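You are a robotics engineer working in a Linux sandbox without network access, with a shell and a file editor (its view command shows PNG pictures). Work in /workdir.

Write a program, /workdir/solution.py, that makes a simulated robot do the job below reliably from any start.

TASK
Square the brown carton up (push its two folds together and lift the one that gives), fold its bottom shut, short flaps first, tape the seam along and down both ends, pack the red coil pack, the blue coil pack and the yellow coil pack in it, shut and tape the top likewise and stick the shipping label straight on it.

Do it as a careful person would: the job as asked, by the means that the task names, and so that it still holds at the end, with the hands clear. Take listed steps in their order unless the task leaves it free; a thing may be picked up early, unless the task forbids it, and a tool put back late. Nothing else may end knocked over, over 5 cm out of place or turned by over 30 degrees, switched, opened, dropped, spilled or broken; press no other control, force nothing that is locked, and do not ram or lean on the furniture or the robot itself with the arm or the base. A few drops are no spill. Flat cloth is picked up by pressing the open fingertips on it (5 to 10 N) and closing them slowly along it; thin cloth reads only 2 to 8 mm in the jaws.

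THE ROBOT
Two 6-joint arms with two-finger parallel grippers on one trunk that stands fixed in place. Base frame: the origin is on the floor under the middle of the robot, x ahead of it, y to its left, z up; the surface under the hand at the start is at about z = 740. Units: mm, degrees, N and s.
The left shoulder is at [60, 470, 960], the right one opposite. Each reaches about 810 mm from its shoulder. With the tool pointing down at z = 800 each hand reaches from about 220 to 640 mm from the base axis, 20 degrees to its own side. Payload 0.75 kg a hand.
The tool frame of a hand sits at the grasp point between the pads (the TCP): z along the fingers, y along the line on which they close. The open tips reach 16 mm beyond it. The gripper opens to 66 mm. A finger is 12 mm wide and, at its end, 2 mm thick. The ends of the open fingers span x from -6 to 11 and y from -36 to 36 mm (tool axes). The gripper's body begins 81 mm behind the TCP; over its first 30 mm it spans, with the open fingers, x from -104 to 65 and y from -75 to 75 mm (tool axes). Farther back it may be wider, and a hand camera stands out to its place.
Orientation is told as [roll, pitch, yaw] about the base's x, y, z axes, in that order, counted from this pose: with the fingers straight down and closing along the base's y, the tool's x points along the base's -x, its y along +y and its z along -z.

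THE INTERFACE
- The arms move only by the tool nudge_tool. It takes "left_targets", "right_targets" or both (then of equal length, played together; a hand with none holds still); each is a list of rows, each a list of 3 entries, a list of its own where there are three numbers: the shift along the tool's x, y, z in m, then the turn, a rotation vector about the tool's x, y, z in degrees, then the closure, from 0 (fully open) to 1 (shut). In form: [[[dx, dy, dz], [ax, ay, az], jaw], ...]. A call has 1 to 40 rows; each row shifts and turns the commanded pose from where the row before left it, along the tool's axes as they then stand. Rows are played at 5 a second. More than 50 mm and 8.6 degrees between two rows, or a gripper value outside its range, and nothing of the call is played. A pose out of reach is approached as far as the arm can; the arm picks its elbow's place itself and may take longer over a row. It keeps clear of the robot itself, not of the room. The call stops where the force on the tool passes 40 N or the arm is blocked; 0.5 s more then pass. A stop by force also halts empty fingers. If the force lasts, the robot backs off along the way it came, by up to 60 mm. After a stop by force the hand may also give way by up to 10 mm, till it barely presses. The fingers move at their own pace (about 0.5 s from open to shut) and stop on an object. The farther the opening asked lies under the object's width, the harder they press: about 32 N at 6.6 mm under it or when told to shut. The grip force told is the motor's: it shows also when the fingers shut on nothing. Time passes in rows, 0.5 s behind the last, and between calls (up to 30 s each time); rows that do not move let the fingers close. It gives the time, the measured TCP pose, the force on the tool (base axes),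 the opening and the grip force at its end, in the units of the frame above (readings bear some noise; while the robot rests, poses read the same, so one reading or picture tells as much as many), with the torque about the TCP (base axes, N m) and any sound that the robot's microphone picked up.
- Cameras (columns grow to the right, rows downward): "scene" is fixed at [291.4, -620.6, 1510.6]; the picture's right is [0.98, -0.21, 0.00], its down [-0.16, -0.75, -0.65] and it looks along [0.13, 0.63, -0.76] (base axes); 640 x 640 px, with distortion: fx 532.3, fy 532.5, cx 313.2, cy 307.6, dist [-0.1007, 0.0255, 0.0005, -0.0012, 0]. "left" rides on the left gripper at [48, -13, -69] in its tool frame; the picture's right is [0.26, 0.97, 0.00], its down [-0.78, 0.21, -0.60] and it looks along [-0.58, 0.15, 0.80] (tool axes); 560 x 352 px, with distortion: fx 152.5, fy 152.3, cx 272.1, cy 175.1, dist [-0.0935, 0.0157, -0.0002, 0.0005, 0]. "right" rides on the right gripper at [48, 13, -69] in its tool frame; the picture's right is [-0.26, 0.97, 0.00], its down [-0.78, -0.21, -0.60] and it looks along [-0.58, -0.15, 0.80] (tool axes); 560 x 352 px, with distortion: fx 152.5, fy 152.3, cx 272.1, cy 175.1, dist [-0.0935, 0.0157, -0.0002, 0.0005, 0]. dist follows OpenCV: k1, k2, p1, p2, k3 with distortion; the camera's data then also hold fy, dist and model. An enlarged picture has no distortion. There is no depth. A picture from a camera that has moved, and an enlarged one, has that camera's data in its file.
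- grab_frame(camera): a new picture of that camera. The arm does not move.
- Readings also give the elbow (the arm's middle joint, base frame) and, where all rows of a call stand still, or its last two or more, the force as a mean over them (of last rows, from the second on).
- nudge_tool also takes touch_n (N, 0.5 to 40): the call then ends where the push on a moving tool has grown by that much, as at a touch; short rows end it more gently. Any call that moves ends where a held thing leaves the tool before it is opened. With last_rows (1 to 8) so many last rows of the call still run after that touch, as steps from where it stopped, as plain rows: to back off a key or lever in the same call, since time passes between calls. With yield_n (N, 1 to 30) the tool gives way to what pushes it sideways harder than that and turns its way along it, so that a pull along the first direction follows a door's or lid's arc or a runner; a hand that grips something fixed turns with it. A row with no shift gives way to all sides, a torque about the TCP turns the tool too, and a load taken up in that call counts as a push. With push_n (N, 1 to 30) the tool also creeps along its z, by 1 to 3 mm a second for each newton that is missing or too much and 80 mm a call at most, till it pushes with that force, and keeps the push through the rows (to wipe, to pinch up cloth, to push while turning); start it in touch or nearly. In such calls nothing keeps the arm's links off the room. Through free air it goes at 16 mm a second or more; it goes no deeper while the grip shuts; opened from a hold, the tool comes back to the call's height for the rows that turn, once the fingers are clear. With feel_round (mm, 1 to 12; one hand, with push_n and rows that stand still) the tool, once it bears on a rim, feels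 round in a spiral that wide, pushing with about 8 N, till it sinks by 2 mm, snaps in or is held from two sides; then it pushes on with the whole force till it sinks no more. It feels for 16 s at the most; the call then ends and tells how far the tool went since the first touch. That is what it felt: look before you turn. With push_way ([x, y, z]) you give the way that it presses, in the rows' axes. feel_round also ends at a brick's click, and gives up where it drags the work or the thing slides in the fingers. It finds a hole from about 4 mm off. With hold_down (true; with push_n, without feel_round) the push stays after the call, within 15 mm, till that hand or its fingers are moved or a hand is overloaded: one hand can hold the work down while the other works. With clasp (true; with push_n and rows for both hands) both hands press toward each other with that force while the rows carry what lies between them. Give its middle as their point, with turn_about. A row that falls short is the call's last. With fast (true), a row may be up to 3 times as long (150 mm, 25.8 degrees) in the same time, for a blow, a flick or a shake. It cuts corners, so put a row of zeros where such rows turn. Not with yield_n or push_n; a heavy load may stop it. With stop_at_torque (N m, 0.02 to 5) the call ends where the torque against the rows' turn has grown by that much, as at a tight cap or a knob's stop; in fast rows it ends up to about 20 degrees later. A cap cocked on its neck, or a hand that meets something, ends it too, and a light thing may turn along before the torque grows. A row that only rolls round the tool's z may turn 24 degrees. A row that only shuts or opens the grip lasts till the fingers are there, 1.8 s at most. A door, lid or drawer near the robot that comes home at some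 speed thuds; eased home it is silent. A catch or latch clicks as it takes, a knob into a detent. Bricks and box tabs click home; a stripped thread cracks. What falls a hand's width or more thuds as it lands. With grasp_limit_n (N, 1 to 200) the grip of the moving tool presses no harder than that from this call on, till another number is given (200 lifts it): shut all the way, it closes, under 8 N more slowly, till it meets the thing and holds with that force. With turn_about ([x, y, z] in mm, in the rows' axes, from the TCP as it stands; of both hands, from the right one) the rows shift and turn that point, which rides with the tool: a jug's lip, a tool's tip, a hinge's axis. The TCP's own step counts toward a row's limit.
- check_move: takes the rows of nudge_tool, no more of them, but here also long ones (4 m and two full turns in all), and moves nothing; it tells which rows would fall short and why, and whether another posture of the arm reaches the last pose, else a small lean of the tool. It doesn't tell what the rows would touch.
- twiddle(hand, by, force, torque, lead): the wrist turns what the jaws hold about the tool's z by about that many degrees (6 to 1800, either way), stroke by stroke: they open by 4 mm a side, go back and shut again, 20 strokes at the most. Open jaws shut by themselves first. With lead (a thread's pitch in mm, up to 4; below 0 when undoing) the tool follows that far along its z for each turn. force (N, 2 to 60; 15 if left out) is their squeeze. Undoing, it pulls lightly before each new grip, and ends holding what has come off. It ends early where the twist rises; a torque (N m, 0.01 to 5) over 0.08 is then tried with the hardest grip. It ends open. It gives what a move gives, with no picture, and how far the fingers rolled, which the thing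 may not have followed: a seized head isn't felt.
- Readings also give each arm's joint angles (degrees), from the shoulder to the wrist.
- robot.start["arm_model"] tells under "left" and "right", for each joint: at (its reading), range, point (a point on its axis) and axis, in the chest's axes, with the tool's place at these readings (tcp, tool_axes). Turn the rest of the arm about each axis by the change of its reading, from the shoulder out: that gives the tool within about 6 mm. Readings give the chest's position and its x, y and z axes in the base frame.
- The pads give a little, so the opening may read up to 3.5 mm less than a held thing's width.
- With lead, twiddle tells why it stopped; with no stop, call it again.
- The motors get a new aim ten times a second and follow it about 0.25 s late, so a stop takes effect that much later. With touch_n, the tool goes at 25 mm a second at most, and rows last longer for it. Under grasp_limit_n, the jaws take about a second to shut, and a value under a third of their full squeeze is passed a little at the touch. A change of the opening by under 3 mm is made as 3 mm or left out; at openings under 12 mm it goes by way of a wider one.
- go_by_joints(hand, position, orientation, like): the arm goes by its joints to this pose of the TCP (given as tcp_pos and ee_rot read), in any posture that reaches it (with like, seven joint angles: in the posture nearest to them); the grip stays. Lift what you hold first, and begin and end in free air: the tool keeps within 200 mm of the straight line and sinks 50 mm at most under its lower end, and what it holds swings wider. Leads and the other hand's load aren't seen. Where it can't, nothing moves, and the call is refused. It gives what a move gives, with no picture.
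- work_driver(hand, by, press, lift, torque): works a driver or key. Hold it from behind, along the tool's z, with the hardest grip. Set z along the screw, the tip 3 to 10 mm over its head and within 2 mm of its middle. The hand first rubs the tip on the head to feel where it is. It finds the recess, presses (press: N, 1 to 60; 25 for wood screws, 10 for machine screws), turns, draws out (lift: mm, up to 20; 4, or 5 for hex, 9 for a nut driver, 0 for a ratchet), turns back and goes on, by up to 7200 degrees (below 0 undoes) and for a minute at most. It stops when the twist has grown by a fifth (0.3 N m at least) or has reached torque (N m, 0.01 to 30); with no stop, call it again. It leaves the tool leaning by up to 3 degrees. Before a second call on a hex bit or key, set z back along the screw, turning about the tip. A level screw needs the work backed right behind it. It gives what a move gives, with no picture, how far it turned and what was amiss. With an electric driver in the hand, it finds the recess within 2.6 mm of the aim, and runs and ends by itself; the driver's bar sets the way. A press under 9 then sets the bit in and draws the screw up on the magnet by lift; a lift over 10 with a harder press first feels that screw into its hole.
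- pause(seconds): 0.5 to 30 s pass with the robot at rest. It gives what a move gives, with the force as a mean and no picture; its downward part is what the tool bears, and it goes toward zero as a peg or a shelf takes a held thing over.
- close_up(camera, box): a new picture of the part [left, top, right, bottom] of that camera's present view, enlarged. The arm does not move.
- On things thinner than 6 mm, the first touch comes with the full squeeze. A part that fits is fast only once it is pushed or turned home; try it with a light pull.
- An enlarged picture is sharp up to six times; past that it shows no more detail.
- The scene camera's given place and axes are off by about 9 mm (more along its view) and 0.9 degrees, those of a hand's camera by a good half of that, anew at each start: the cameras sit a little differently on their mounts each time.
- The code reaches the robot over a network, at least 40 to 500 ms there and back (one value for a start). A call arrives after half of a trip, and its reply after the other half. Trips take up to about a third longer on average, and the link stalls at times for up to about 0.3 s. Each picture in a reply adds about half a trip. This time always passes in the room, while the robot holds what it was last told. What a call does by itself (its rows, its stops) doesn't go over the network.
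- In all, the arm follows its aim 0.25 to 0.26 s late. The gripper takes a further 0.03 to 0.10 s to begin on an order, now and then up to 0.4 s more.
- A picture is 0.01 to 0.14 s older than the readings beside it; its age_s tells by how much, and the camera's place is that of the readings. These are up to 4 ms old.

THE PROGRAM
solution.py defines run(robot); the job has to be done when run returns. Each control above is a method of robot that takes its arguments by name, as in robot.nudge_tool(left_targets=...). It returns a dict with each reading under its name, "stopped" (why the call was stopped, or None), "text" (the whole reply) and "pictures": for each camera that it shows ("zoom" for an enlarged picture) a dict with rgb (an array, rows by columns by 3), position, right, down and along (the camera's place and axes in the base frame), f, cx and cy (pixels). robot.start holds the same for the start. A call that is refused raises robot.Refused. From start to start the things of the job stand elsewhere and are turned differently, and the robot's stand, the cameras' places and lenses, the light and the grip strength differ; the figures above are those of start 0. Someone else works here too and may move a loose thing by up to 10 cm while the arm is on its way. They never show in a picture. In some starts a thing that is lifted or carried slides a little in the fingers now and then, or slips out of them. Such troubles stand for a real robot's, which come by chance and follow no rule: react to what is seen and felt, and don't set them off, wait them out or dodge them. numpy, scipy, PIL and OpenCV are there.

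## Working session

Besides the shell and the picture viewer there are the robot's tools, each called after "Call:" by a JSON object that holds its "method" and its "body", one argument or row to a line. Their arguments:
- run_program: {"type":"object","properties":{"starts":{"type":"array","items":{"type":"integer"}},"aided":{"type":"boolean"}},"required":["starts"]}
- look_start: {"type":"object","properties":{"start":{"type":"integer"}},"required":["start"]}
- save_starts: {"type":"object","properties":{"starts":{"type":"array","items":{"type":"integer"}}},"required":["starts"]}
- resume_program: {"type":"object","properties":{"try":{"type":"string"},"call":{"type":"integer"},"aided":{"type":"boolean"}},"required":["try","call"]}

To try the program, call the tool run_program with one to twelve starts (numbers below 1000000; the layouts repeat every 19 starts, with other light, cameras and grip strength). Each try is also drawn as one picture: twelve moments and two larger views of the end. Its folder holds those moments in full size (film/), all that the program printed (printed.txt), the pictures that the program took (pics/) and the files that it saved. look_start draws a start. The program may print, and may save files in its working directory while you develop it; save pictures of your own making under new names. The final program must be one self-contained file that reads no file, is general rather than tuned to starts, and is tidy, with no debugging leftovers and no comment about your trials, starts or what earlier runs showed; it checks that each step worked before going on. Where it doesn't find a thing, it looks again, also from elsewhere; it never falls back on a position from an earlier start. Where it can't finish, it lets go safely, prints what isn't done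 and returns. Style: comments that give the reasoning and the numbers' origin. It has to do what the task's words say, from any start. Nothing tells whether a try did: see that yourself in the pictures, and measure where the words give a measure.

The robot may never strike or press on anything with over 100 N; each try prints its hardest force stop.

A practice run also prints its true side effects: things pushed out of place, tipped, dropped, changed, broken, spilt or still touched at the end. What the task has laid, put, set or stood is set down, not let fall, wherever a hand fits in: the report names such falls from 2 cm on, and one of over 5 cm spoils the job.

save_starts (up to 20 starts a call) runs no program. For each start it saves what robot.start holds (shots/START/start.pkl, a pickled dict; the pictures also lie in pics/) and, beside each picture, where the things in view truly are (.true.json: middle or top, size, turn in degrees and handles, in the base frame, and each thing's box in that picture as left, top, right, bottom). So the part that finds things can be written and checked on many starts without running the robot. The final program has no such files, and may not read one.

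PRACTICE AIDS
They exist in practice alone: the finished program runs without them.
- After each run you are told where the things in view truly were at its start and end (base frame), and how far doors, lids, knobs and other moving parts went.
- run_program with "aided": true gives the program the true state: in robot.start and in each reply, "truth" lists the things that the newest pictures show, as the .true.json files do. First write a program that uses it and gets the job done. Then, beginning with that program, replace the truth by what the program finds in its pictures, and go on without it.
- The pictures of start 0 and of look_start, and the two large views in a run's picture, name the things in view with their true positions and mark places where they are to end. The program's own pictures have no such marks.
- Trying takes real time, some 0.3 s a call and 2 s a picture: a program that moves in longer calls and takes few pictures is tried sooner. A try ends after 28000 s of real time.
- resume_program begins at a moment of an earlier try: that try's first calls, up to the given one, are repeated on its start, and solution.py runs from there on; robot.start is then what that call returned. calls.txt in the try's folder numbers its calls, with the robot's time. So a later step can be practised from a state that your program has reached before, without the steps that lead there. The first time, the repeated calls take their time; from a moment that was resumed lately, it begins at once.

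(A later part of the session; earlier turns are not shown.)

```bash
cd /workdir && cat parts/40*.py parts/50*.py
```

```text
# ------------------------------------------------------------------------------------ seeing

# Colours as ranges of ln(red / green) and ln(blue / green), which light and shade leave alone.
# A camera's cast is taken out by bringing the table to TABLE_HUE.
TABLE_HUE = vec(-0.49, -0.12)
HUES = {'table': ((-0.80, -0.27), (-0.30, 0.06)), 'card': ((0.07, 0.38), (-0.62, -0.20)),
        'red': ((0.58, 3.0), (-0.55, 0.35)), 'blue': ((-1.6, -0.12), (0.16, 1.5)),
        'yellow': ((-0.05, 0.30), (-3.0, -0.66)), 'orange': ((0.27, 0.75), (-3.0, -0.56)),
        'grey': ((-0.14, 0.14), (-0.17, 0.14))}
# Brightness, with the table's as 1. The black robot takes on the hue of what is near it, so the dark is
# left out; white paper is told from the grey tray by being bright, though less so in a hand's shadow.
DARK, BRIGHT = 0.42, (1.3, 0.85)

# What is wrong with the robot's own figures: twelve errors of each arm (see true_pose), then shift and
# turn of each camera. The spreads follow the robot's description; the wrists carry most of its 2 to 6 degrees.
ARM_ERRORS = {'left': slice(0, 12), 'right': slice(12, 24)}
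CAMERA_ERRORS = {'left': slice(24, 30), 'right': slice(30, 36), 'scene': slice(36, 42)}
ERROR_SPREAD = vec(*[0.3, 0.3, 0.3, 3, 3, 3, 4, 4, 4, 0.4, 0.4, 0.4] * 2, *[6, 6, 6, 0.5, 0.5, 0.5] * 2,
                   12, 12, 12, 0.9, 0.9, 0.9)


def hues_of(rgb):
    logs = np.log(cv2.GaussianBlur(rgb.astype(np.float32), (0, 0), 0.8) + 3)
    return logs[..., [0, 2]] - logs[..., 1:2]


def colour_cast(rgb):
    """How far this camera shows the green table from TABLE_HUE."""
    hues = hues_of(rgb)
    green = (hues[..., 0] < -0.25) & (np.abs(hues[..., 1] + 0.14) < 0.24) & (rgb[..., 1] > 45)
    return np.median(hues[green], 0) - TABLE_HUE if green.sum() > 500 else np.zeros(2)


def camera_pose(picture):
    u, _, vt = np.linalg.svd(columns(*(vec(*picture[k]) for k in ('right', 'down', 'along'))))
    return Pose(vec(*picture['position']), u @ vt)


class View:
    """A picture and the camera that took it. `mount` is the camera's pose on the tool, whose arm's
    joints read `joints`; the scene camera has none and is mounted in the room."""

    def __init__(self, camera, picture, mount, joints, cast):
        self.camera, self.mount, self.joints = camera, mount, joints
        self.rgb = picture['rgb']
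        self.hues = hues_of(self.rgb) - cast
        self.lit = np.ones(self.rgb.shape[:2], bool)
        light = cv2.GaussianBlur(self.rgb.max(2), (0, 0), 0.8)
        table = light[self.mask('table')]
        self.light = light / (np.median(table) if len(table) > 500 else 90)
        self.lit = self.light > DARK
        self.lens = vec([picture['f'], 0, picture['cx']], [0, picture.get('fy', picture['f']), picture['cy']], [0, 0, 1])
        self.distortion = vec(*picture.get('dist', [0] * 5))
        self.tool = self.origin = self.axes = None

    def place(self, errors):
        self.tool = Pose(np.zeros(3), np.eye(3))
        if self.joints is not None:
            self.tool = true_pose(self.camera, self.joints, errors[ARM_ERRORS[self.camera]])
        error = errors[CAMERA_ERRORS[self.camera]]
        self.origin = self.tool.p + self.tool.R @ (self.mount.p + error[:3])
        self.axes = self.tool.R @ turned(error[3:]) @ self.mount.R
        return self

    def mask(self, *colours):
        found = np.zeros_like(self.lit)
        for colour in colours:
            low, high = np.transpose(HUES[colour])
            found |= ((self.hues > low) & (self.hues < high)).all(2)
        return found & self.lit

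    def pixels(self, points):
        """Where points show; those behind the camera or far off its axis land outside the picture."""
        local = (points - self.origin) @ self.axes
        xy = local[..., :2] / np.maximum(local[..., 2:], 1e-3)
        r2 = (xy * xy).sum(-1, keepdims=True)
        k1, k2 = self.distortion[:2]
        return np.where(r2 < 9, xy * (1 + r2 * (k1 + r2 * k2)) * self.lens.diagonal()[:2] + self.lens[:2, 2], -9)

    def read(self, image, points):
        """The values of `image` where the points show, 0 outside the picture."""
        u, v = np.moveaxis(np.rint(self.pixels(points)).astype(int), -1, 0)
        return np.pad(image, 1)[np.clip(v + 1, 0, image.shape[0] + 1), np.clip(u + 1, 0, image.shape[1] + 1)]

    def sights(self, pixels):
        """Lines of sight through pixels, in the camera's axes."""
        xy = cv2.undistortPointsIter(pixels.reshape(-1, 1, 2), self.lens, self.distortion, None, None,
                                     (cv2.TERM_CRITERIA_COUNT, 30, 0)) if pixels.size else pixels
        return unit(np.concatenate([xy.reshape(pixels.shape), np.ones(pixels.shape[:-1] + (1,))], -1))

    def papers(self, z, area):
        """A mask for each patch of white paper, print and all, that would have about this area at height z."""
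        pale = (np.abs(self.hues) < 0.28).all(2)
        for white in (pale & (self.light > least) for least in BRIGHT):
            for contour in cv2.findContours(np.uint8(white), cv2.RETR_CCOMP, cv2.CHAIN_APPROX_NONE)[0]:
                if len(contour) > 30 and cv2.contourArea(contour, oriented=True) < 0:
                    sights = self.sights(contour[:, 0].astype(float)) @ self.axes.T
                    border = np.float32(sights[:, :2] * (z - self.origin[2]) / np.minimum(sights[:, 2:], -1e-3))
                    if 0.3 < cv2.contourArea(cv2.convexHull(border)) / area < 1.4:
                        yield cv2.drawContours(np.zeros(white.shape, np.uint8), [contour], 0, 1, cv2.FILLED) > 0

    def outline(self, inside, outside, near, margin, trusted=None):
        """The border between two masks, within `margin` of the shape `near`, where trusted(origin, rays)."""
        inside = cv2.morphologyEx(inside.astype(np.uint8), cv2.MORPH_OPEN, np.ones((3, 3)))
        contours = cv2.findContours(inside, cv2.RETR_LIST, cv2.CHAIN_APPROX_NONE)[0]
        points = np.concatenate([np.zeros((0, 2), int), *(c[:, 0] for c in contours)])
        smooth = cv2.GaussianBlur(inside.astype(np.float32), (0, 0), 1.8)
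        outward = unit(1e-9 - columns(*(g[points[:, 1], points[:, 0]] for g in np.gradient(smooth)[::-1])))
        steps = np.arange(-2.5, 4.01, 0.5)
        probes = np.moveaxis(points[:, None] + outward[:, None] * steps[:, None], -1, 0)[::-1]
        keep = (ndimage.map_coordinates(inside, probes[..., 1], order=0) > 0) \
            & (ndimage.map_coordinates(outside.astype(np.uint8), probes[..., -1], order=0) > 0)
        points, outward, probes = points[keep].astype(float), outward[keep], probes[:, keep]
        # Summing the inner colour's share across the border places it to a fraction of a pixel.
        colours = columns(*(ndimage.map_coordinates(self.rgb[..., c].astype(float), probes, order=1) for c in range(3)))
        contrast = colours[:, :1] - colours[:, -1:]
        share = np.clip(((colours - colours[:, -1:]) * contrast).sum(2) / ((contrast ** 2).sum(2) + 1), 0, 1)
        points += outward * (steps[0] - 0.25 + 0.5 * share.sum(1, keepdims=True))
        sights = self.sights(np.stack([points, points + outward]))
        rays = sights[0] @ self.axes.T
        close = np.flatnonzero((np.abs(near.miss(self.origin, rays)) < margin) & (trusted(self.origin, rays) if trusted else True))
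        pixel = np.linalg.norm(near.centres.mean(0) - self.origin) / self.lens[0, 0]
        return Outline(self, sights[:, close[::len(close) // 250 + 1]], math.hypot(pixel, 2))


# `sights` holds a line through each border point and one a pixel farther out; `noise` is in mm.
Outline = namedtuple('Outline', 'view sights noise')
Fit = namedtuple('Fit', 'values doubt support')


def misses(shape, outlines, which=0):
    origins = np.concatenate([np.broadcast_to(o.view.origin, o.sights[0].shape) for o in outlines])
    return shape.miss(origins, np.concatenate([o.sights[which] @ o.view.axes.T for o in outlines]))


def fit_outlines(shapes_for, guess, spread, groups, reach):
    """The values for which the shapes' outlines lie on the ones seen.

    shapes_for(values) gives one shape for each group of outlines. Border points count only within a
    band that narrows from `reach` to 3 mm, and only if their outer side faces away from the shape.
    Returns the values, their standard deviations and the number of border points that agree.
    """
    def residuals(values, which=0):
        return np.concatenate([misses(s, g, which) for s, g in zip(shapes_for(values), groups)])

    guess, spread = vec(*guess), vec(*spread)
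    noise = np.concatenate([np.full(o.sights.shape[1], o.noise) for group in groups for o in group])
    values = guess.copy()
    for band in np.r_[reach, np.geomspace(reach, 3, 9), 3]:
        r = residuals(values)
        weights = (residuals(values, 1) > r + 0.05) * np.clip(1 - (r / band) ** 2, 0, 1) / np.hypot(noise, band / 2)
        slopes = columns(*((residuals(values + step) - r) / 0.05 * weights for step in np.eye(len(values)) * 0.05))
        normal = slopes.T @ slopes + np.diag(spread ** -2)
        values = values - np.linalg.solve(normal, slopes.T @ (r * weights) + (values - guess) / spread ** 2)
    residuals(values)
    return Fit(values, np.sqrt(np.linalg.inv(normal).diagonal()), int((weights > 0).sum()))


def search(thing, views, scores, span, turn):
    """Move the thing, by up to `span` mm and `turn` degrees, to where it covers the best of the
    views' score pictures. Returns it and the mean score, summed over the views."""
    points = thing.moved(0, 0, 0).shape().samples(20)
    points = points[::len(points) // 90 + 1]
    size = np.linalg.norm(points[:, :2], axis=1).max()
    step = min(max(span / 8, 4), size / 4)
    while True:
        shifts = np.arange(-span, span + 1, step)
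        places = np.array(list(itertools.product(thing.x + shifts, thing.y + shifts, [0])))
        best = []
        for yaw in thing.yaw + np.linspace(-turn, turn, 2 * math.ceil(math.radians(turn) * size / step / 1.5) + 1):
            trial = places[:, None] + points @ about(2, yaw).T
            total = sum(view.read(score, trial).mean(1) for view, score in zip(views, scores))
            best.append((total.max(), *places[total.argmax(), :2], yaw))
        value, *pose = max(best)
        thing = thing.moved(*pose)
        if step <= 4:
            return thing, value
        span, turn, step = 1.5 * step, min(turn, math.degrees(1.5 * step / size)), max(step / 3, 4)


def carton_masks(view):
    """The carton's pixels, and those against which its outline is to be trusted. So for all things."""
    return view.mask('card', 'orange'), view.mask('table')


def gun_masks(view):
    return view.mask('red'), view.mask('table', 'orange', 'card', 'grey')


def tray_masks(view):
    return view.mask('grey', 'red', 'blue', 'yellow'), view.mask('table')


def label_masks(view, z=LABEL.z):
    paper = np.any([np.zeros_like(view.lit), *view.papers(z, LABEL_LENGTH * LABEL_WIDTH)], 0)
    return paper, ~paper


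def pack_masks(view, colour, z=PACK.z + PACK_SIZE[2] / 2):
    """A pack is known by the white sticker on its top and the rim of its own colour round that."""
    near = ndimage.binary_dilation(view.mask(colour), iterations=3)
    stickers = [patch for patch in view.papers(z, np.prod(STICKER_SIZE[:2]))
                if near[ndimage.binary_dilation(patch) & ~patch].mean() > 0.45]
    return np.any([np.zeros_like(near), *stickers], 0), near


def find(thing, views, masks, span, turn):
    """The thing where the views show it, within `span` mm and `turn` degrees of where it was; else None."""
    masks = [masks(view) for view in views]
    scores = [inside - 1.5 * view.mask('table') for view, (inside, _) in zip(views, masks)]
    thing, score = search(thing, views, scores, span, turn)
    if score < 0.25:
        return None
    outlines = [view.outline(*pair, thing.shape(), 25) for view, pair in zip(views, masks)]
    fit = fit_outlines(lambda values: [thing.moved(*values).shape()], (thing.x, thing.y, thing.yaw), (15, 15, 10), [outlines], 18)
    return thing.moved(*fit.values) if fit.support > 40 and fit.doubt.max() < 2 else None


def find_carton(carton, views, room, span=0):
    """The carton as the views show it, and the share of its outline that this explains. It is sought within
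    `span` mm of where it was expected; each hinge is first tried through its range."""
    def carton_for(values):
        return replace(carton.moved(*values[:3]), wall=max(values[3], 2), flaps=tuple(values[4:]) or carton.flaps)

    def misfit(values):
        return np.minimum(np.abs(misses(carton_for(values).shape(), outlines)), 10).sum() + np.abs(values - guess).sum() / 2

    masks = [carton_masks(view) for view in views]
    if span:
        carton = search(carton, views, [inside - 2.0 * outside for inside, outside in masks], span, span / 3)[0]
    outlines = [view.outline(*pair, carton.shape(), 60, room.on_bare_table) for view, pair in zip(views, masks)]
    count = sum(o.sights.shape[1] for o in outlines)
    if count < 60:
        return carton, 0
    flaps = () if carton.lying else carton.flaps
    values = guess = vec(carton.x, carton.y, carton.yaw, carton.wall, *flaps)
    for reach in (25, 10):
        for i, angles in enumerate([range(2, 125, 6)] + [range(0, 95, 6)] * len(flaps), 3):
            trials = [values] + [np.r_[values[:i], angle, values[i + 1:]] for angle in angles]
            values = min(trials, key=misfit)
        fit = fit_outlines(lambda v: [carton_for(v).shape()], values, [15, 15, 8, 8] + [8] * len(flaps), [outlines], reach)
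        values = fit.values
    return carton_for(values), fit.support / count


def calibrate(views, carton):
    """The robot's errors and the flat carton's place that make all views of it agree."""
    def shapes_for(values):
        for view in views:
            view.place(values[3:])
        return [carton.moved(*values[:3]).shape()]

    outlines = [v.outline(v.mask('card'), v.mask('table'), carton.shape(), 60) for v in views]
    fit = fit_outlines(shapes_for, [carton.x, carton.y, carton.yaw, *ERROR_SPREAD * 0], [50, 50, 10, *ERROR_SPREAD],
                       [outlines], 45)
    carton = carton.moved(*fit.values[:3])
    agreement = [np.sum(np.abs(misses(carton.shape(), [o])) < 2) for o in outlines]
    return fit.values[3:], carton, agreement


# ----------------------------------------------------------------------------- keeping clear

CELL = 10
GRID = np.stack(np.meshgrid(np.arange(120, 1000, CELL), np.arange(-1000, 800, CELL), [TABLE], indexing='ij'), -1)[:, :, 0]
CLUTTER_TOP = TABLE + 160                      # heaps of cloth stand up to 145 high
CLEARANCE = 25                                 # kept on free moves: several times the arm's lag and sag


def on_grid(values, points):
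    cells = np.moveaxis((points[..., :2] - GRID[0, 0, :2]) / CELL, -1, 0)
    return ndimage.map_coordinates(values, cells, order=1, mode='nearest')


def signed_distance(region):
    """Distance from a region of the grid, below 0 within it."""
    if not region.any():
        return np.full(region.shape, 1e3)
    outside, inside = ndimage.distance_transform_edt(~region), ndimage.distance_transform_edt(region)
    return np.where(region, 0.5 - inside, outside - 0.5) * CELL


class Room:
    """What the arms must not meet: the table, the robot, the things of the job by name, and clutter,
    which is whatever else hides the table. Until the table is mapped, all of it counts as cluttered."""

    def __init__(self, scene_camera):
        self.fixed = PLATFORM + block(*scene_camera, (160, 160, 160))
        for shoulder in SHOULDER.values():
            self.fixed += block(*shoulder - Z * 60, (190, 190, 240))
        self.things = {}
        self.from_clutter = np.full(GRID.shape[:2], -1e3)
        self.from_table = np.full(GRID.shape[:2], -1e3)

    def map_table(self, views):
        green = np.any([view.read(ndimage.binary_erosion(view.mask('table')), GRID) for view in views], 0)
        green = ndimage.binary_opening(green)
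        table = cv2.fillConvexPoly(np.zeros(green.shape, np.uint8), cv2.convexHull(cv2.findNonZero(np.uint8(green))), 1) > 0
        # Known things hide a little more than they stand on, and slivers along the edge are no clutter.
        known = sum(self.things.values(), Boxes()).distance(GRID) < 35
        self.from_clutter = signed_distance(ndimage.binary_opening(table & ~green & ~known, iterations=2))
        self.from_table = signed_distance(table)

    def on_bare_table(self, origin, rays):
        """Which lines of sight end well inside the table's edge and pass the other things by. The floor,
        the tape roll and a pack's shaded side all have nearly the carton's colour."""
        ends = origin + rays * (TABLE - origin[2]) / np.minimum(rays[:, 2:], -1e-3)
        others = sum((shape for name, shape in self.things.items() if name != 'carton'), Boxes())
        return (on_grid(self.from_table, ends) < -15) & (others.miss(origin, rays) > 10)

    def above_table(self, points, but=()):
        """Distance of points from all that stands on or by the table, but the named things."""
        shapes = sum((shape for name, shape in self.things.items() if name not in but), self.fixed)
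        aside, above = on_grid(self.from_clutter, points), points[..., 2] - CLUTTER_TOP
        clutter = np.hypot(np.maximum(aside, 0), np.maximum(above, 0)) + np.minimum(np.maximum(aside, above), 0)
        return np.minimum(shapes.distance(points), clutter)

    def distance(self, points, but=()):
        return np.minimum(self.above_table(points, but), points[..., 2] - TABLE)


def find_route(hand, start, goal, tool_balls, distance):
    """Postures that lead from start to goal, joined by straight moves of the joints, clear of
    everything by CLEARANCE; near the two ends only by as much as those allow.

    Shortest paths are tried through a net of postures above and between the ends, and only the
    links on such a path are checked.
    """
    ends = np.stack([start, goal])
    end_points, radii = arm_balls(hand, ends, tool_balls)
    end_room = distance(end_points) - radii

    def clear(postures):
        points = arm_balls(hand, postures, tool_balls)[0]
        allowed = (end_room[:, None] - 3 + 0.15 * np.linalg.norm(points - end_points[:, None], axis=-1)).min(0)
        return (distance(points) - radii >= np.minimum(allowed, CLEARANCE)).all(1) & (points[..., 2].max(1) < 1420)

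    raised = [nearest_posture(hand, p + Z * up - R[:, 2] * back, R, q) for q in ends for p, R in [forward(hand, q)[:2]]
              for up, back in ((50, 0), (110, 0), (180, 0), (20, 50), (80, 60))]
    rng = np.random.default_rng(0)
    for scatter in (1, 1.6, 2.4):
        blends = start + rng.random((200, 1)) * (goal - start)
        nodes = np.vstack([raised, blends + rng.normal(vec(0, -8, -5, 0, 0, 0), vec(10, 12, 12, 15, 15, 15) * scatter, (200, 6))])
        nodes = np.vstack([ends, nodes[clear(nodes) & (room_in_joints(nodes) > 3) & (np.abs(nodes[:, 4]) > 22)]])
        costs = np.linalg.norm((nodes[:, None] - nodes) * vec(1, 1, 1, 0.6, 0.6, 0.4), axis=-1) + 8
        checked = set()
        for _ in range(400):
            before = dijkstra(costs, indices=0, return_predecessors=True)[1]
            path = [1]
            while path[-1] > 0:
                path.append(before[path[-1]])
            if path[-1] < 0:
                break
            for a, b in zip(path, path[1:]):
                if (a, b) not in checked and not clear(np.linspace(nodes[a], nodes[b], int(costs[a, b] / 2))).all():
                    costs[a, b] = costs[b, a] = 0
                    break
                checked.add((a, b))
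            else:
                return nodes[path[::-1]]
    raise Trouble(f'no clear way for the {hand} arm')


def room_along(hand, p, R):
    """For runs of poses (along the last axis but the vector's), each of the two postures and the
    degrees it has to spare: from the joints' limits, and from a straight wrist, which cannot be steered."""
    postures = inverse(hand, p, R)
    room = np.minimum(room_in_joints(postures), np.abs(postures[..., 4]) - 5).min(-1)
    jumps = np.abs(np.diff(postures, axis=-2)).max((-1, -2), initial=0)
    return postures, np.where(jumps < 130, room, -90)
```

```bash
cd /workdir && cat parts/60*.py
```

```text
# ------------------------------------------------------------------------------------ moving

# The joints are springs with friction, so each aim is led by what the joint will lag: its load over its
# stiffness (N m per radian), and its friction (degrees) in the way it last moved. The robot carries
# only 71 % of its own weight by itself, and the shoulder's friction grows with its load.
STIFFNESS = vec(200, 80, 155, 46, 107, 22)
FRICTION = vec(0.13, 0.3, 0.45, 0.2, 0.25, 0.2)
FRICTION_BY_LOAD = vec(0, 0.12, 0, 0, 0, 0)
UNCARRIED = 0.29
ROW_SHIFT, ROW_TURN, ROWS = 48, 8.4, 40        # just under what a row and a call of nudge_tool may hold
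CLEAR_FIELD = 10                               # a hand camera sees freely to 20 degrees either side of this angle to the tool's z
NO_FORCE = (np.zeros(3), FINGERTIP)


class Stopped(Trouble):
    """The robot ended a move early."""


class Arm:
    """One arm's aim. Postures are those of a flawless arm, poses true ones; `joints` and `read` are readings.

    `load` is the (weight, centre in tool axes) of what it carries, `cargo` that thing's balls, and
    `push` the (force, point in tool axes) with which it is to press on the work.
    """

    def __init__(self, hand, reply):
        self.hand = hand
        self.errors = np.zeros(12)
        self.aim = np.delete(reply[f'{hand}_joint angles'], 2)
        self.lead = np.zeros(6)
        self.opening = OPEN
        self.load, self.cargo = (0, FINGERTIP), np.zeros((0, 4))
        self.push, self.pushing = NO_FORCE, np.zeros(3)
        self.take(reply)
        self.command = None

    def take(self, reply):
        R = Rotation.from_euler('xyz', reply[f'{self.hand}_ee_rot'], degrees=True).as_matrix() @ FINGERS_DOWN
        self.read = Pose(vec(*reply[f'{self.hand}_tcp_pos']), R)
        self.width = reply[f'{self.hand}_gripper_width']
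        self.joints = nearest_posture(self.hand, *self.read[:2], np.delete(reply[f'{self.hand}_joint angles'], 2))

    @property
    def goal(self):
        return Pose(*forward(self.hand, self.aim)[:2], self.opening)

    @property
    def pose(self):
        return true_pose(self.hand, self.joints, self.errors)

    @property
    def tip(self):
        pose = self.pose
        return pose.p + pose.R @ FINGERTIP

    @property
    def offset(self):
        """How far the fingertips are from their goal: what they touch is not quite where it was thought."""
        goal = self.goal
        return self.tip - goal.p - goal.R @ FINGERTIP

    def aim_where_it_is(self):
        self.aim, self.lead = nearest_posture(self.hand, *self.pose[:2], self.joints), np.zeros(6)
        self.push, self.pushing = NO_FORCE, np.zeros(3)

    def balls(self, opening=None):
        return np.vstack([hand_balls(self.hand, self.width if opening is None else opening), self.cargo])

    def aim_at(self, posture):
        """Take a new aim; returns the pose to tell the robot so that the arm gets there."""
        self.lead = np.clip(self.lead + (posture - self.aim) / 0.25, -1, 1)
        self.aim = posture
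        chain = forward(self.hand, posture)
        own = own_weight_torques(self.hand, chain)
        extra = (joint_torques(self.hand, chain, chain.p + chain.R @ self.load[1], Z * self.load[0])
                 + joint_torques(self.hand, chain, chain.p + chain.R @ self.push[1], self.pushing))
        lag = self.lead * (FRICTION + FRICTION_BY_LOAD * np.abs(own + extra)) + np.degrees((UNCARRIED * own + extra) / STIFFNESS)
        return Pose(*forward(self.hand, joints_for(self.hand, posture, self.errors) + lag)[:2], self.opening)


class Body:
    """The robot: its two arms, its cameras and its ears."""

    def __init__(self, robot):
        self.robot = robot
        pictures = robot.start['pictures']
        self.arms = {hand: Arm(hand, robot.start) for hand in HANDS}
        self.left, self.right = self.arms.values()
        self.errors = np.zeros(len(ERROR_SPREAD))
        self.casts = {camera: colour_cast(picture['rgb']) for camera, picture in pictures.items()}
        self.mounts = {}
        for hand, arm in self.arms.items():
            camera = camera_pose(pictures[hand])
            self.mounts[hand] = Pose(arm.read.R.T @ (camera.p - arm.read.p), arm.read.R.T @ camera.R)
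        self.room = Room(pictures['scene']['position'])
        self.heard = []

    def adopt(self, errors):
        self.errors = errors
        for hand, arm in self.arms.items():
            arm.errors = errors[ARM_ERRORS[hand]]
            arm.aim_where_it_is()

    def view(self, camera, picture):
        mount, joints = camera_pose(picture), None
        if camera in HANDS:
            pose, mount = mount, self.mounts[camera]
            R = pose.R @ mount.R.T
            joints = nearest_posture(camera, pose.p - R @ mount.p, R, self.arms[camera].joints)
        return View(camera, picture, mount, joints, self.casts[camera]).place(self.errors)

    def look(self, camera):
        return self.view(camera, self.robot.grab_frame(camera=camera)['pictures'][camera])

    def call(self, control, moving=(), **arguments):
        try:
            reply = getattr(self.robot, control)(**arguments)
        except self.robot.Refused as refusal:
            reply = {'stopped': f'refused: {refusal}'}
        else:
            for arm in self.arms.values():
                arm.take(reply)
            self.heard += [sound.strip() for line in reply['text'].splitlines() if line.startswith('heard:')
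                           for sound in line[6:].split(',')]
        if reply['stopped'] or 'out of reach' in reply['text']:
            for arm in moving:
                # After a stop by force the robot commands the pose it reads; otherwise it has to be set anew.
                arm.command = arm.read if 'now the measured one' in reply.get('text', '') else None
                arm.aim_where_it_is()
            raise Stopped(reply['stopped'] or 'a pose was out of reach')

    def pause(self, seconds):
        self.call('pause', seconds=seconds)

    def swing(self, arm, posture):
        """Go by the joints. This alone passes a straight wrist, and it makes the commanded pose known."""
        told = arm.aim_at(posture)
        self.call('go_by_joints', [arm], hand=arm.hand, position=told.p.tolist(),
                  orientation=Rotation.from_matrix(told.R @ FINGERS_DOWN).as_euler('xyz', degrees=True).tolist(),
                  like=np.insert(joints_for(arm.hand, posture, arm.errors), 2, 0).tolist())
        arm.command = told

    def play(self, tracks):
        """Take the arms through equally long lists of (posture, opening), a row or more for each."""
        for arm in tracks:
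            if arm.command is None:
                self.swing(arm, arm.aim)
        rows = {arm: [] for arm in tracks}
        count = len(next(iter(tracks.values())))
        for i, entries in enumerate(zip(*tracks.values())):
            told = {}
            for arm, (posture, arm.opening) in zip(tracks, entries):
                # A change of push is spread over the first five rows.
                arm.pushing = arm.pushing + (arm.push[0] - arm.pushing) / max(min(count, 5) - i, 1)
                told[arm] = arm.aim_at(posture)
            parts = max(rows_between(arm.command, pose, ROW_SHIFT, ROW_TURN) for arm, pose in told.items())
            for arm, pose in told.items():
                steps = [between(arm.command, pose, t) for t in np.linspace(0, 1, parts + 1)]
                rows[arm] += [[(a.R.T @ (b.p - a.p) / 1000).tolist(), turn_of(a.R.T @ b.R).tolist(), 1 - arm.opening / OPEN]
                              for a, b in zip(steps, steps[1:])]
                arm.command = pose
        for first in range(0, len(rows[arm]), ROWS):
            self.call('nudge_tool', tracks, **{f'{arm.hand}_targets': rows[arm][first:first + ROWS] for arm in tracks})

    def move(self, paths, step=25, turn=5.5, settle=0):
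        """Straight moves of one or both hands through lists of poses, by `step` mm and `turn` degrees a row."""
        arms = [self.arms[hand] for hand in paths]
        tracks = {arm: [(arm.aim, arm.opening)] for arm in arms}
        previous = [arm.goal for arm in arms]
        for poses in zip(*paths.values()):
            parts = max(rows_between(a, b, step, turn) for a, b in zip(previous, poses))
            for track, arm, a, b in zip(tracks.values(), arms, previous, poses):
                opening = track[-1][1] if b.opening is None else float(b.opening)
                for t in np.linspace(0, 1, parts + 1)[1:]:
                    posture = nearest_posture(arm.hand, *between(a, b, t)[:2], track[-1][0])
                    if np.abs(posture - track[-1][0]).max() > 70 or posture[2] < ELBOW_OFFSET + 8 \
                            or (np.clip(posture, *JOINT_RANGE) != posture).any():
                        raise Trouble(f'the {arm.hand} arm cannot follow its path')
                    track.append((posture, opening))
            previous = poses
        self.play({arm: track[1:] + track[-1:] * settle for arm, track in tracks.items()})

    def go(self, hand, *poses, **pace):
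        self.move({hand: poses}, **pace)

    def shift(self, hand, by, **pace):
        self.go(hand, shifted(self.arms[hand].goal, by), **pace)

    def grip(self, hand, opening):
        """Open or shut the fingers; with their delay they need four rows. Returns the width they reach."""
        self.go(hand, self.arms[hand].goal._replace(opening=opening), settle=3)
        return self.arms[hand].width

    def relax(self):
        """Have both hands stop pressing with their next move."""
        self.left.push = self.right.push = NO_FORCE

    def distance_for(self, hand, but=()):
        """Distance from the room and from the other arm, as a function of points."""
        other = self.right if hand == 'left' else self.left
        centres, radii = arm_balls(other.hand, other.aim, other.balls())

        def distance(points):
            apart = np.sqrt(np.maximum((points ** 2).sum(-1)[..., None] - 2 * points @ centres.T + (centres ** 2).sum(1), 0))
            return np.minimum(self.room.distance(points, but), (apart - radii).min(-1))
        return distance

    def travel(self, hand, posture, opening=None):
        """A free move, round whatever is in the way. The fingers take their opening on the way."""
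        arm = self.arms[hand]
        opening = arm.opening if opening is None else float(opening)
        route = find_route(hand, arm.aim, posture, arm.balls(max(opening, arm.width)), self.distance_for(hand))
        track = []
        for a, b in zip(route, route[1:]):
            postures = np.linspace(a, b, int(np.abs((b - a) * vec(1.3, 1.3, 1.3, 1, 1, 1)).sum() / 11) + 2)
            if a[4] * b[4] < 0:
                enter, leave = np.clip((np.sign(a[4]) * vec(20, -20) - a[4]) / (b[4] - a[4]), 0, 1)
                track += [(q, opening) for q in np.linspace(a, a + (b - a) * enter, int(len(postures) * enter) + 2)]
                self.play({arm: track})
                self.swing(arm, a + (b - a) * leave)
                track, postures = [], np.linspace(arm.aim, b, int(len(postures) * (1 - leave)) + 2)
            track += [(q, opening) for q in postures[1:]]
        self.play({arm: track + track[-1:]})

    def approach(self, hand, poses):
        """Travel to the first of the poses, in the posture that suits all of them."""
        postures, room = room_along(hand, *stacked(poses))
        best = np.argmax(np.minimum(room, 15) - np.abs(postures[:, 0] - self.arms[hand].aim).sum(1) / 60)
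        if room[best] < -20:
            raise Trouble(f'the {hand} arm does not reach the work')
        self.travel(hand, postures[best, 0], poses[0].opening)

    def viewpoints(self, hand, target, distance, slants):
        """Postures, clear of everything, from which the hand's camera sees the target past the fingers;
        `slants` are degrees from straight down. Also the cameras' bearings."""
        grid = vec(*itertools.product(range(0, 360, 20), slants, range(0, 360, 30)))
        R = about(2, grid[:, 0]) @ about(1, grid[:, 1]) @ about(2, grid[:, 2]) @ FINGERS_DOWN
        camera = target - R[..., 2] * distance
        R = R @ about(1, CLEAR_FIELD)
        postures = inverse(hand, camera - R @ self.mounts[hand].p, R).reshape(-1, 6)
        bearings = np.tile(grid[:, 0], 2)
        usable = (room_in_joints(postures) > 8) & (np.abs(postures[:, 4]) > 25)
        postures, bearings = postures[usable], bearings[usable]
        points, radii = arm_balls(hand, postures, self.arms[hand].balls(OPEN))
        clear = (self.distance_for(hand)(points) - radii).min(1) > CLEARANCE + 5
        return postures[clear], bearings[clear]

    def look_at(self, hand, shape, distance, slants, side=None):
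        """A picture of the shape from a handy viewpoint that shows most of it, if may be from the bearing `side`."""
        points = shape.samples(60)
        postures, bearings = self.viewpoints(hand, points.mean(0), distance, slants)
        if not len(postures):
            raise Trouble(f'the {hand} camera has no place to look from')
        tool = forward(hand, postures)
        seen = (points - tool.p[:, None]) @ tool.R - self.mounts[hand].p
        shown = np.abs(np.degrees(np.arctan2(-seen[..., 0], seen[..., 2])) - CLEAR_FIELD) < 20
        effort = np.abs(postures - self.arms[hand].aim).sum(1) / 10 - 100 * shown.mean(1)
        if side is not None:
            effort += np.abs(wrapped(bearings - side))
        self.travel(hand, postures[effort.argmin()])
        return self.look(hand)


def rows_between(a, b, step, turn):
    return max(1, math.ceil(max(np.linalg.norm(b.p - a.p) / step, np.linalg.norm(turn_of(a.R.T @ b.R)) / turn) - 1e-6))


def stacked(poses):
    return np.array([pose.p for pose in poses]), np.array([pose.R for pose in poses])
```

```bash
cd /workdir && cat parts/70*.py
```

```text
# ---------------------------------------------------------------- the hands' poses for each step

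def leaning(way, lean, down=-Z):
    """Tool axes with the fingers `lean` degrees from `down` toward `way`, the camera behind them."""
    return tool_frame(down * cos(lean) + way * sin(lean), down * sin(lean) - way * cos(lean))


TIP_EDGE = vec(-6, 0, 16)


def edge_pose(point, way, lean, opening=OPEN, down=-Z):
    """A leaning hand with the leading edge of its fingertips at `point`."""
    R = leaning(way, lean, down)
    return Pose(point - R @ TIP_EDGE, R, opening)


def both(pose_of, *states):
    """Paths of both hands through pose_of(hand, *state)."""
    return {hand: [pose_of(hand, *state) for state in states] for hand in HANDS}


OVERBENT = 136                                 # the walls spring back by 46 degrees, and do not bend farther than this


def carton_presser(carton, up=0):
    """The open right fingers upright on the middle of the flat carton, to drag it."""
    return tip_pose(at_height(carton.point(-30, 0, 0), TABLE + 12 + up), tool_frame(-Z, carton.along), OPEN)


def fold_stop(carton, gap=0, up=0, lean=16):
    """The left fingertips on the table against the carton's left fold. The push has to run through the
    hinges, 4 mm above the table: at a lean of 16 degrees the 17 mm wide tips touch at that height."""
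    fold = at_height(carton.point(-LENGTH / 2 - WIDTH / 2 * cos(carton.wall) - gap, 0, 0), TABLE + 17 * sin(lean) + up)
    return edge_pose(fold, carton.along, lean)


def fold_lifter(carton, wall, gap=0, up=0):
    """The right fingertips at the right fold, which gives: it swings up about the lower wall's right
    hinge. The fingers right themselves as it rises, so that their edge stays in the groove between the boards."""
    hinge = at_height(carton.point(LENGTH / 2 - WIDTH / 2 * cos(carton.wall), 0, 0), TABLE + BOARD)
    fold = hinge + (carton.along * cos(wall) + Z * sin(wall)) * (WIDTH + gap) + Z * up
    return edge_pose(fold, -carton.along, np.interp(wall, [20, 70, 85, 140], [33, 8, 0, -25]))


def squaring_runs(carton):
    walls = np.linspace(carton.wall, OVERBENT, 8)
    return [{'left': [fold_stop(carton, 12, 60), fold_stop(carton), fold_stop(carton, lean=30)],
             'right': [fold_lifter(carton, carton.wall, 12, 60), *(fold_lifter(carton, wall) for wall in walls)]}]


def opened(carton, wall=90):
    """The lying carton with its end walls at another angle and its lower wall where it was."""
    centre = carton.point(WIDTH / 2 * (cos(wall) - cos(carton.wall)), 0, 0)
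    return replace(carton, x=centre[0], y=centre[1], wall=wall)


# A quarter turn of the carton about its length, clasped between the ends of the fingers, which alone
# grip well. `hold` and `camera` are (across, up) from its middle before the turn; they are chosen so that
# the hands stay high and their rails and cameras clear of the table before and after.
Tumble = namedtuple('Tumble', 'hold camera turn')
BOTTOM_UP, BACK_DOWN, TOP_UP = Tumble((-5, 42), (0, -1), -90), Tumble((40, 10), (-1, 0), 90), Tumble((36, 38), (-1, 0), 90)


def clasp(hand, tumble, centre, yaw, part=0, gap=0):
    R = about(2, yaw) @ about(0, tumble.turn * part)
    camera = R @ vec(0, *tumble.camera)
    point = centre + R @ vec(SIDE[hand] * (END + gap), *tumble.hold) - camera * 8.5
    return edge_pose(point, -SIDE[hand] * R[:, 0], 83, 56, camera)


def clasp_runs(carton, tumble, part):
    """Coming to the carton before the turn (part 0), or leaving it after (part 1)."""
    return both(clasp, *((tumble, carton.centre + Z * up, carton.yaw, part, gap) for up, gap in ((65, 22), (0, 14), (0, 0))),
                (tumble, at_height(carton.centre, 915), carton.yaw, 0.5))


def squeeze(hand, carton, gap=0, up=0):
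    """Open fingers on an end wall, to slide and turn the standing carton. The hands lean outward as
    far as the flaps' height demands, and the left one, which has farther to reach, always."""
    lean = 38 if hand == 'left' else np.interp(min(carton.flaps), [0, 30, 90], [35, 20, 12])
    return edge_pose(carton.point(SIDE[hand] * (END + gap), 0, 15 + up), -SIDE[hand] * carton.along, lean)


def squeeze_runs(carton):
    return both(squeeze, (carton, 22, 70), (carton, 14), (carton,))


def corner_cradle(hand, carton, gap=0, up=0):
    """Fingers 40 mm apart astride the near left or the far right corner, which reaches 20 mm in between them."""
    outward = SIDE[hand] * heading(carton.yaw + carton.wall / 2)
    corner = carton.centre + SIDE[hand] * (carton.along * END + heading(carton.yaw + carton.wall) * (WIDTH / 2 + BOARD))
    return edge_pose(corner + outward * (gap - 20) + Z * up, -outward, 38, 40)


def short_flap(hand, carton, angle, gap=0):
    """Two fingertips, so that the walls do not shear, on a short flap bent by `angle`. At a lean of 44
    degrees the rails pass beyond the long flaps' ends, and the two hands' brackets clear each other."""
    out = SIDE[hand] * carton.along
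    way, face = Z * cos(angle) - out * sin(angle), out * cos(angle) + Z * sin(angle)
    tip = (carton.point(SIDE[hand] * (END - BOARD / 2), 0, SHORT_HINGE) + way * np.interp(angle, [0, 50, 90, 120], [62, 60, 45, 36])
           + face * (BOARD / 2 + gap + 8.5 * abs(cos(angle + 44))))
    return tip_pose(tip, leaning(-out, 44), 46)


def wedge(carton, up, opening=OPEN):
    """The right hand upright over the gap between the short flaps; opened, it holds both of them down."""
    return Pose(carton.point(0, -5, LONG_HINGE + 16 + up), tool_frame(-Z, -carton.across), opening)


def long_flap(hand, carton, angle, back=0, opening=0):
    """A hand pinching the corner of a long flap on its own side: the left the far flap, the right the near one."""
    side = SIDE[hand]
    way = Z * cos(angle) + side * carton.across * sin(angle)
    R = leaning(-side * carton.along, 55, -way)
    return Pose(carton.point(side * 100, -side * (WIDTH + BOARD) / 2, LONG_HINGE) + way * 63 - R[:, 2] * back, R, opening)


# Long flaps held at CREASED degrees spring back to about 46, and leave the short ones at about 85.
CREASED, LOOSE = 80, (85, 85, 46, 46)


def folding_runs(carton):
    return [both(short_flap, (carton, 0, 45), (carton, 60), (carton, 120)), {'right': [wedge(carton, 90), wedge(carton, -18)]},
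            both(long_flap, (carton, 0, 60, 50), (carton, 0), (carton, 40), (carton, CREASED))]


def flap_holder(carton, up):
    """The open left fingers on both long flaps, at the end that the tape reaches last."""
    return tip_pose(carton.point(-60, -8, TOP + 8.5 + up), leaning(heading(carton.yaw - 8), 50), OPEN)


def carton_holder(carton, up):
    """The shut left fingers on the far flap, beside the tape's way."""
    return edge_pose(carton.point(-40, 55, TOP + 2.5 + up), heading(carton.yaw - 52), 58, 0)


# The gun is taken 72 mm behind its middle. Its weight swings it down between the pads; it is let swing
# to 72 degrees, where it lies nearly in line with the hand and the jaws bear the roller's push best.
GUN_HOLD, GUN_SWING = vec(-72, -18, -4), 72


def gun_in_hand(swing, along=0, aside=0, twist=0, roll=0):
    """The gun's pose in tool axes. It swings and twists about the fingertips."""
    R = columns(vec(cos(swing), 0, sin(swing)), -Y, vec(sin(swing), 0, -cos(swing))) @ about(2, twist) @ about(0, roll)
    return Pose(vec(2, 0, 12) - R @ (GUN_HOLD + vec(along, 0, aside)), R)


def gun_pick(gun, up=0, ahead=0, opening=None):
    """The upright hand over the lying gun's handle, its camera toward the nose."""
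    return Pose(gun.centre + gun.axes @ (GUN_HOLD + vec(ahead, 0, 12 + up)), tool_frame(-Z, gun.axes[:, 0]), opening)


def roller_at(carton, held, way, up, lean):
    """The hand that has the roller's axle `way` mm along the seam from the carton's middle, toward its
    left end, and `up` above its top. The gun points down at lean 0; below 0 its handle leads."""
    nose = -Z * cos(lean) - carton.along * sin(lean)
    R = columns(nose, np.cross(-carton.across, nose), -carton.across) @ held.R.T
    return Pose(carton.point(-way, 0, TOP + up) - R @ (held.p + held.R @ ROLLER), R)


ON_WALL = END + ROLLER_RADIUS
TAIL = -46                                     # the roller goes this far down the ends, for tails as on the card


def taping_runs(carton):
    held = gun_in_hand(GUN_SWING)
    roller = ((-ON_WALL - 35, TAIL, 3), (-ON_WALL, TAIL, 3), (-ON_WALL, 16, -3), (-50, 16, -18), (85, 16, -40),
              (ON_WALL, 16, -58), (ON_WALL, TAIL, -58), (ON_WALL + 35, TAIL, -36))
    return [{'left': [flap_holder(carton, 85), flap_holder(carton, 0)], 'right': [roller_at(carton, held, *r) for r in roller]},
            {'left': [carton_holder(carton, 40), carton_holder(carton, 0)]}]


def pack_grip(centre, axes, up=0, opening=None):
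    """A hand on a pack's long sides, 30 mm beyond its middle and leaning back by 26 degrees: in the
    carton, the bracket then passes the far flap and the camera the near one."""
    return tip_pose(centre + axes @ vec(30, 0, 7) + Z * up, axes @ leaning(X, 26), opening)


def pack_slot(carton, slot):
    """Centre and axes of a pack as it touches the carton's floor in slot -1, 0 or 1. In the outer slots
    it is rolled by 20 degrees, which keeps the hand's rail off the short flap."""
    axes = about(2, carton.yaw + 90) @ about(0, -20 * slot) @ about(1, 5)
    rest = np.abs(axes[2]) @ PACK_SIZE / 2
    return carton.point(66 * slot, 10, BOARD / 2 - SHORT_HINGE + rest), axes


def label_grip(centre, way, along, up, pitch, opening):
    """Fingers above and below a label that lies along `way`, their tips `along` it from its middle."""
    return tip_pose(centre + way * along + Z * up, tool_frame(way * cos(pitch) - Z * sin(pitch), leftward(way)), opening)


def label_place(carton):
    """The card shows the label in the middle of one long flap, its length along the seam."""
    return carton.point(0, -LABEL_WIDTH / 2 + 1, TOP), -carton.along


def labelling_runs(carton):
    return [{'right': [label_grip(*label_place(carton), along, up, 40, 0) for along, up in ((-3, 130), (-41, 4), (-90, 7))]}]


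def cargo_balls(shape, spacing=40):
    points = shape.samples(spacing)
    return np.c_[points, np.full(len(points), spacing * 0.45)]


# ------------------------------------------------------------------- where the carton should stand

ENOUGH = 22                                    # degrees or mm to spare, beyond which more is no better
HERE = np.zeros((1, 3))


def room_for(room, runs, places, cargo=(), but=('carton',)):
    """What is to spare, in degrees of the joints and mm from other things, when the runs
    ({hand: poses}) are shifted by each of the places."""
    spare = np.full(len(places), float(ENOUGH))
    runs = [(hand, poses) for run in runs for hand, poses in run.items()]
    for hand, poses in runs:
        p, R = stacked(poses)
        spare = np.minimum(spare, room_along(hand, places[:, None] + p, R)[1].max(0))
    hopeful = spare > -15
    for hand, poses in runs:
        balls = np.vstack([hand_balls(hand, poses[-1].opening or 20), *(b for h, b in cargo if h == hand)])
        points = places[hopeful, None, None] + np.array([pose.p + balls[:, :3] @ pose.R.T for pose in poses])
        spare[hopeful] = np.minimum(spare[hopeful], (room.above_table(points, but) - balls[:, 3]).min((1, 2)) + 5)
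    return spare


def room_for_carton(room, carton, places):
    """Likewise for the carton itself: clear of other things, and on the table but for a corner's tip."""
    points = places[:, None] + carton.shape().samples(45)
    corners = [carton.point(s * END, n * (TOP if carton.lying else WIDTH / 2 + BOARD), 0) for s in (-1, 1) for n in (-1, 1)]
    inside = -on_grid(room.from_table, places[:, None] + corners).max(1)
    return np.minimum(room.above_table(points, ('carton',)).min(1) - 15, 14 + np.where(inside > 0, 0.6, 0.3) * inside)


def stands(room, carton, yaws, runs_for, cargo=()):
    """Places for the carton on a 10 mm grid, as (what is to spare for runs_for(carton), carton)."""
    places = vec(*itertools.product(range(270, 500, 10), range(-360, 30, 10), [0]))
    found = []
    for yaw in yaws:
        origin = carton.moved(0, 0, yaw)
        spare = room_for_carton(room, origin, places)
        usable = spare > -10
        spare = np.minimum(spare[usable], room_for(room, runs_for(origin), places[usable], cargo))
        found += [(s, carton.moved(x, y, yaw)) for s, (x, y, _) in zip(spare, places[usable])]
    return found


def best_stand(candidates, near, weight=0.03):
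    """The roomiest stand; each mm of way from `near` counts as `weight` against it, each degree as twice that."""
    def merit(candidate):
        spare, carton = candidate
        return spare - weight * (math.hypot(carton.x - near.x, carton.y - near.y) + 2 * abs(carton.yaw - near.yaw))

    if not candidates:
        raise Trouble('the table has no room for the carton')
    return max(candidates, key=merit)[1]


def best_slide(room, carton, yaws, runs_for, cargo=()):
    """The best way to slide the carton along its length, turn it to one of the yaws, and slide it
    along its length again, so that runs_for(carton) has room. Returns what is to spare and the stops."""
    ticks = np.arange(-150, 151, 10)
    pivots = at_height(carton.centre, 0) + ticks[:, None] * carton.along
    found = []
    for yaw in yaws:
        turning = [carton.moved(0, 0, angle) for angle in np.linspace(carton.yaw, yaw, 4)]
        spare = np.min([np.minimum(room_for_carton(room, c, pivots), room_for(room, [both(squeeze, (c,))], pivots)) for c in turning], 0) + 8
        usable = np.flatnonzero(spare > min(spare.max() - 5, 5))
        first, second = (grid.ravel() for grid in np.meshgrid(usable, ticks))
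        origin = turning[-1]
        places = pivots[first] + second[:, None] * origin.along
        spare = np.min([spare[first], room_for_carton(room, origin, places), room_for(room, [squeeze_runs(origin)], places) + 8,
                        room_for(room, runs_for(origin), places, cargo)], 0)
        merit = spare - 0.03 * (np.abs(ticks[first]) + np.abs(second) + 2 * abs(yaw - carton.yaw))
        i = merit.argmax()
        stops = [carton.moved(*pivots[first[i], :2], carton.yaw), carton.moved(*pivots[first[i], :2], yaw), carton.moved(*places[i, :2], yaw)]
        found.append((merit[i], spare[i], stops))
    return max(found, key=lambda entry: entry[0])[1:]


def gun_berth(room, gun, carton):
    """Where to slide the gun so that its handle is out of the hands' way: swung toward the robot
    about the roll, which carries the weight and so stays well on the table."""
    hub = GUN_HUB.centres[0]
    others = ('gun', 'carton')
    found = []
    for turn, x, y in itertools.product(range(0, 51, 10), range(-60, 61, 20), range(-100, 1, 20)):
        roll = gun.centre + gun.axes @ hub + vec(x, y, 0)
        berth = gun.moved(*(roll - about(2, gun.yaw + turn) @ hub)[:2], gun.yaw + turn)
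        points = berth.bulk().samples(40)
        spare = min(room.above_table(points, others).min() - 30, -on_grid(room.from_table, roll[None])[0] - 70,
                    room_for(room, [{'right': [gun_pick(gun), gun_pick(berth)]}], HERE, but=others)[0])
        found.append((min(spare, 20) + 0.1 * min(carton.shape().distance(points).min(), 150) - 0.02 * (turn + math.hypot(x, y)), berth))
    return max(found, key=lambda entry: entry[0])[1]
```

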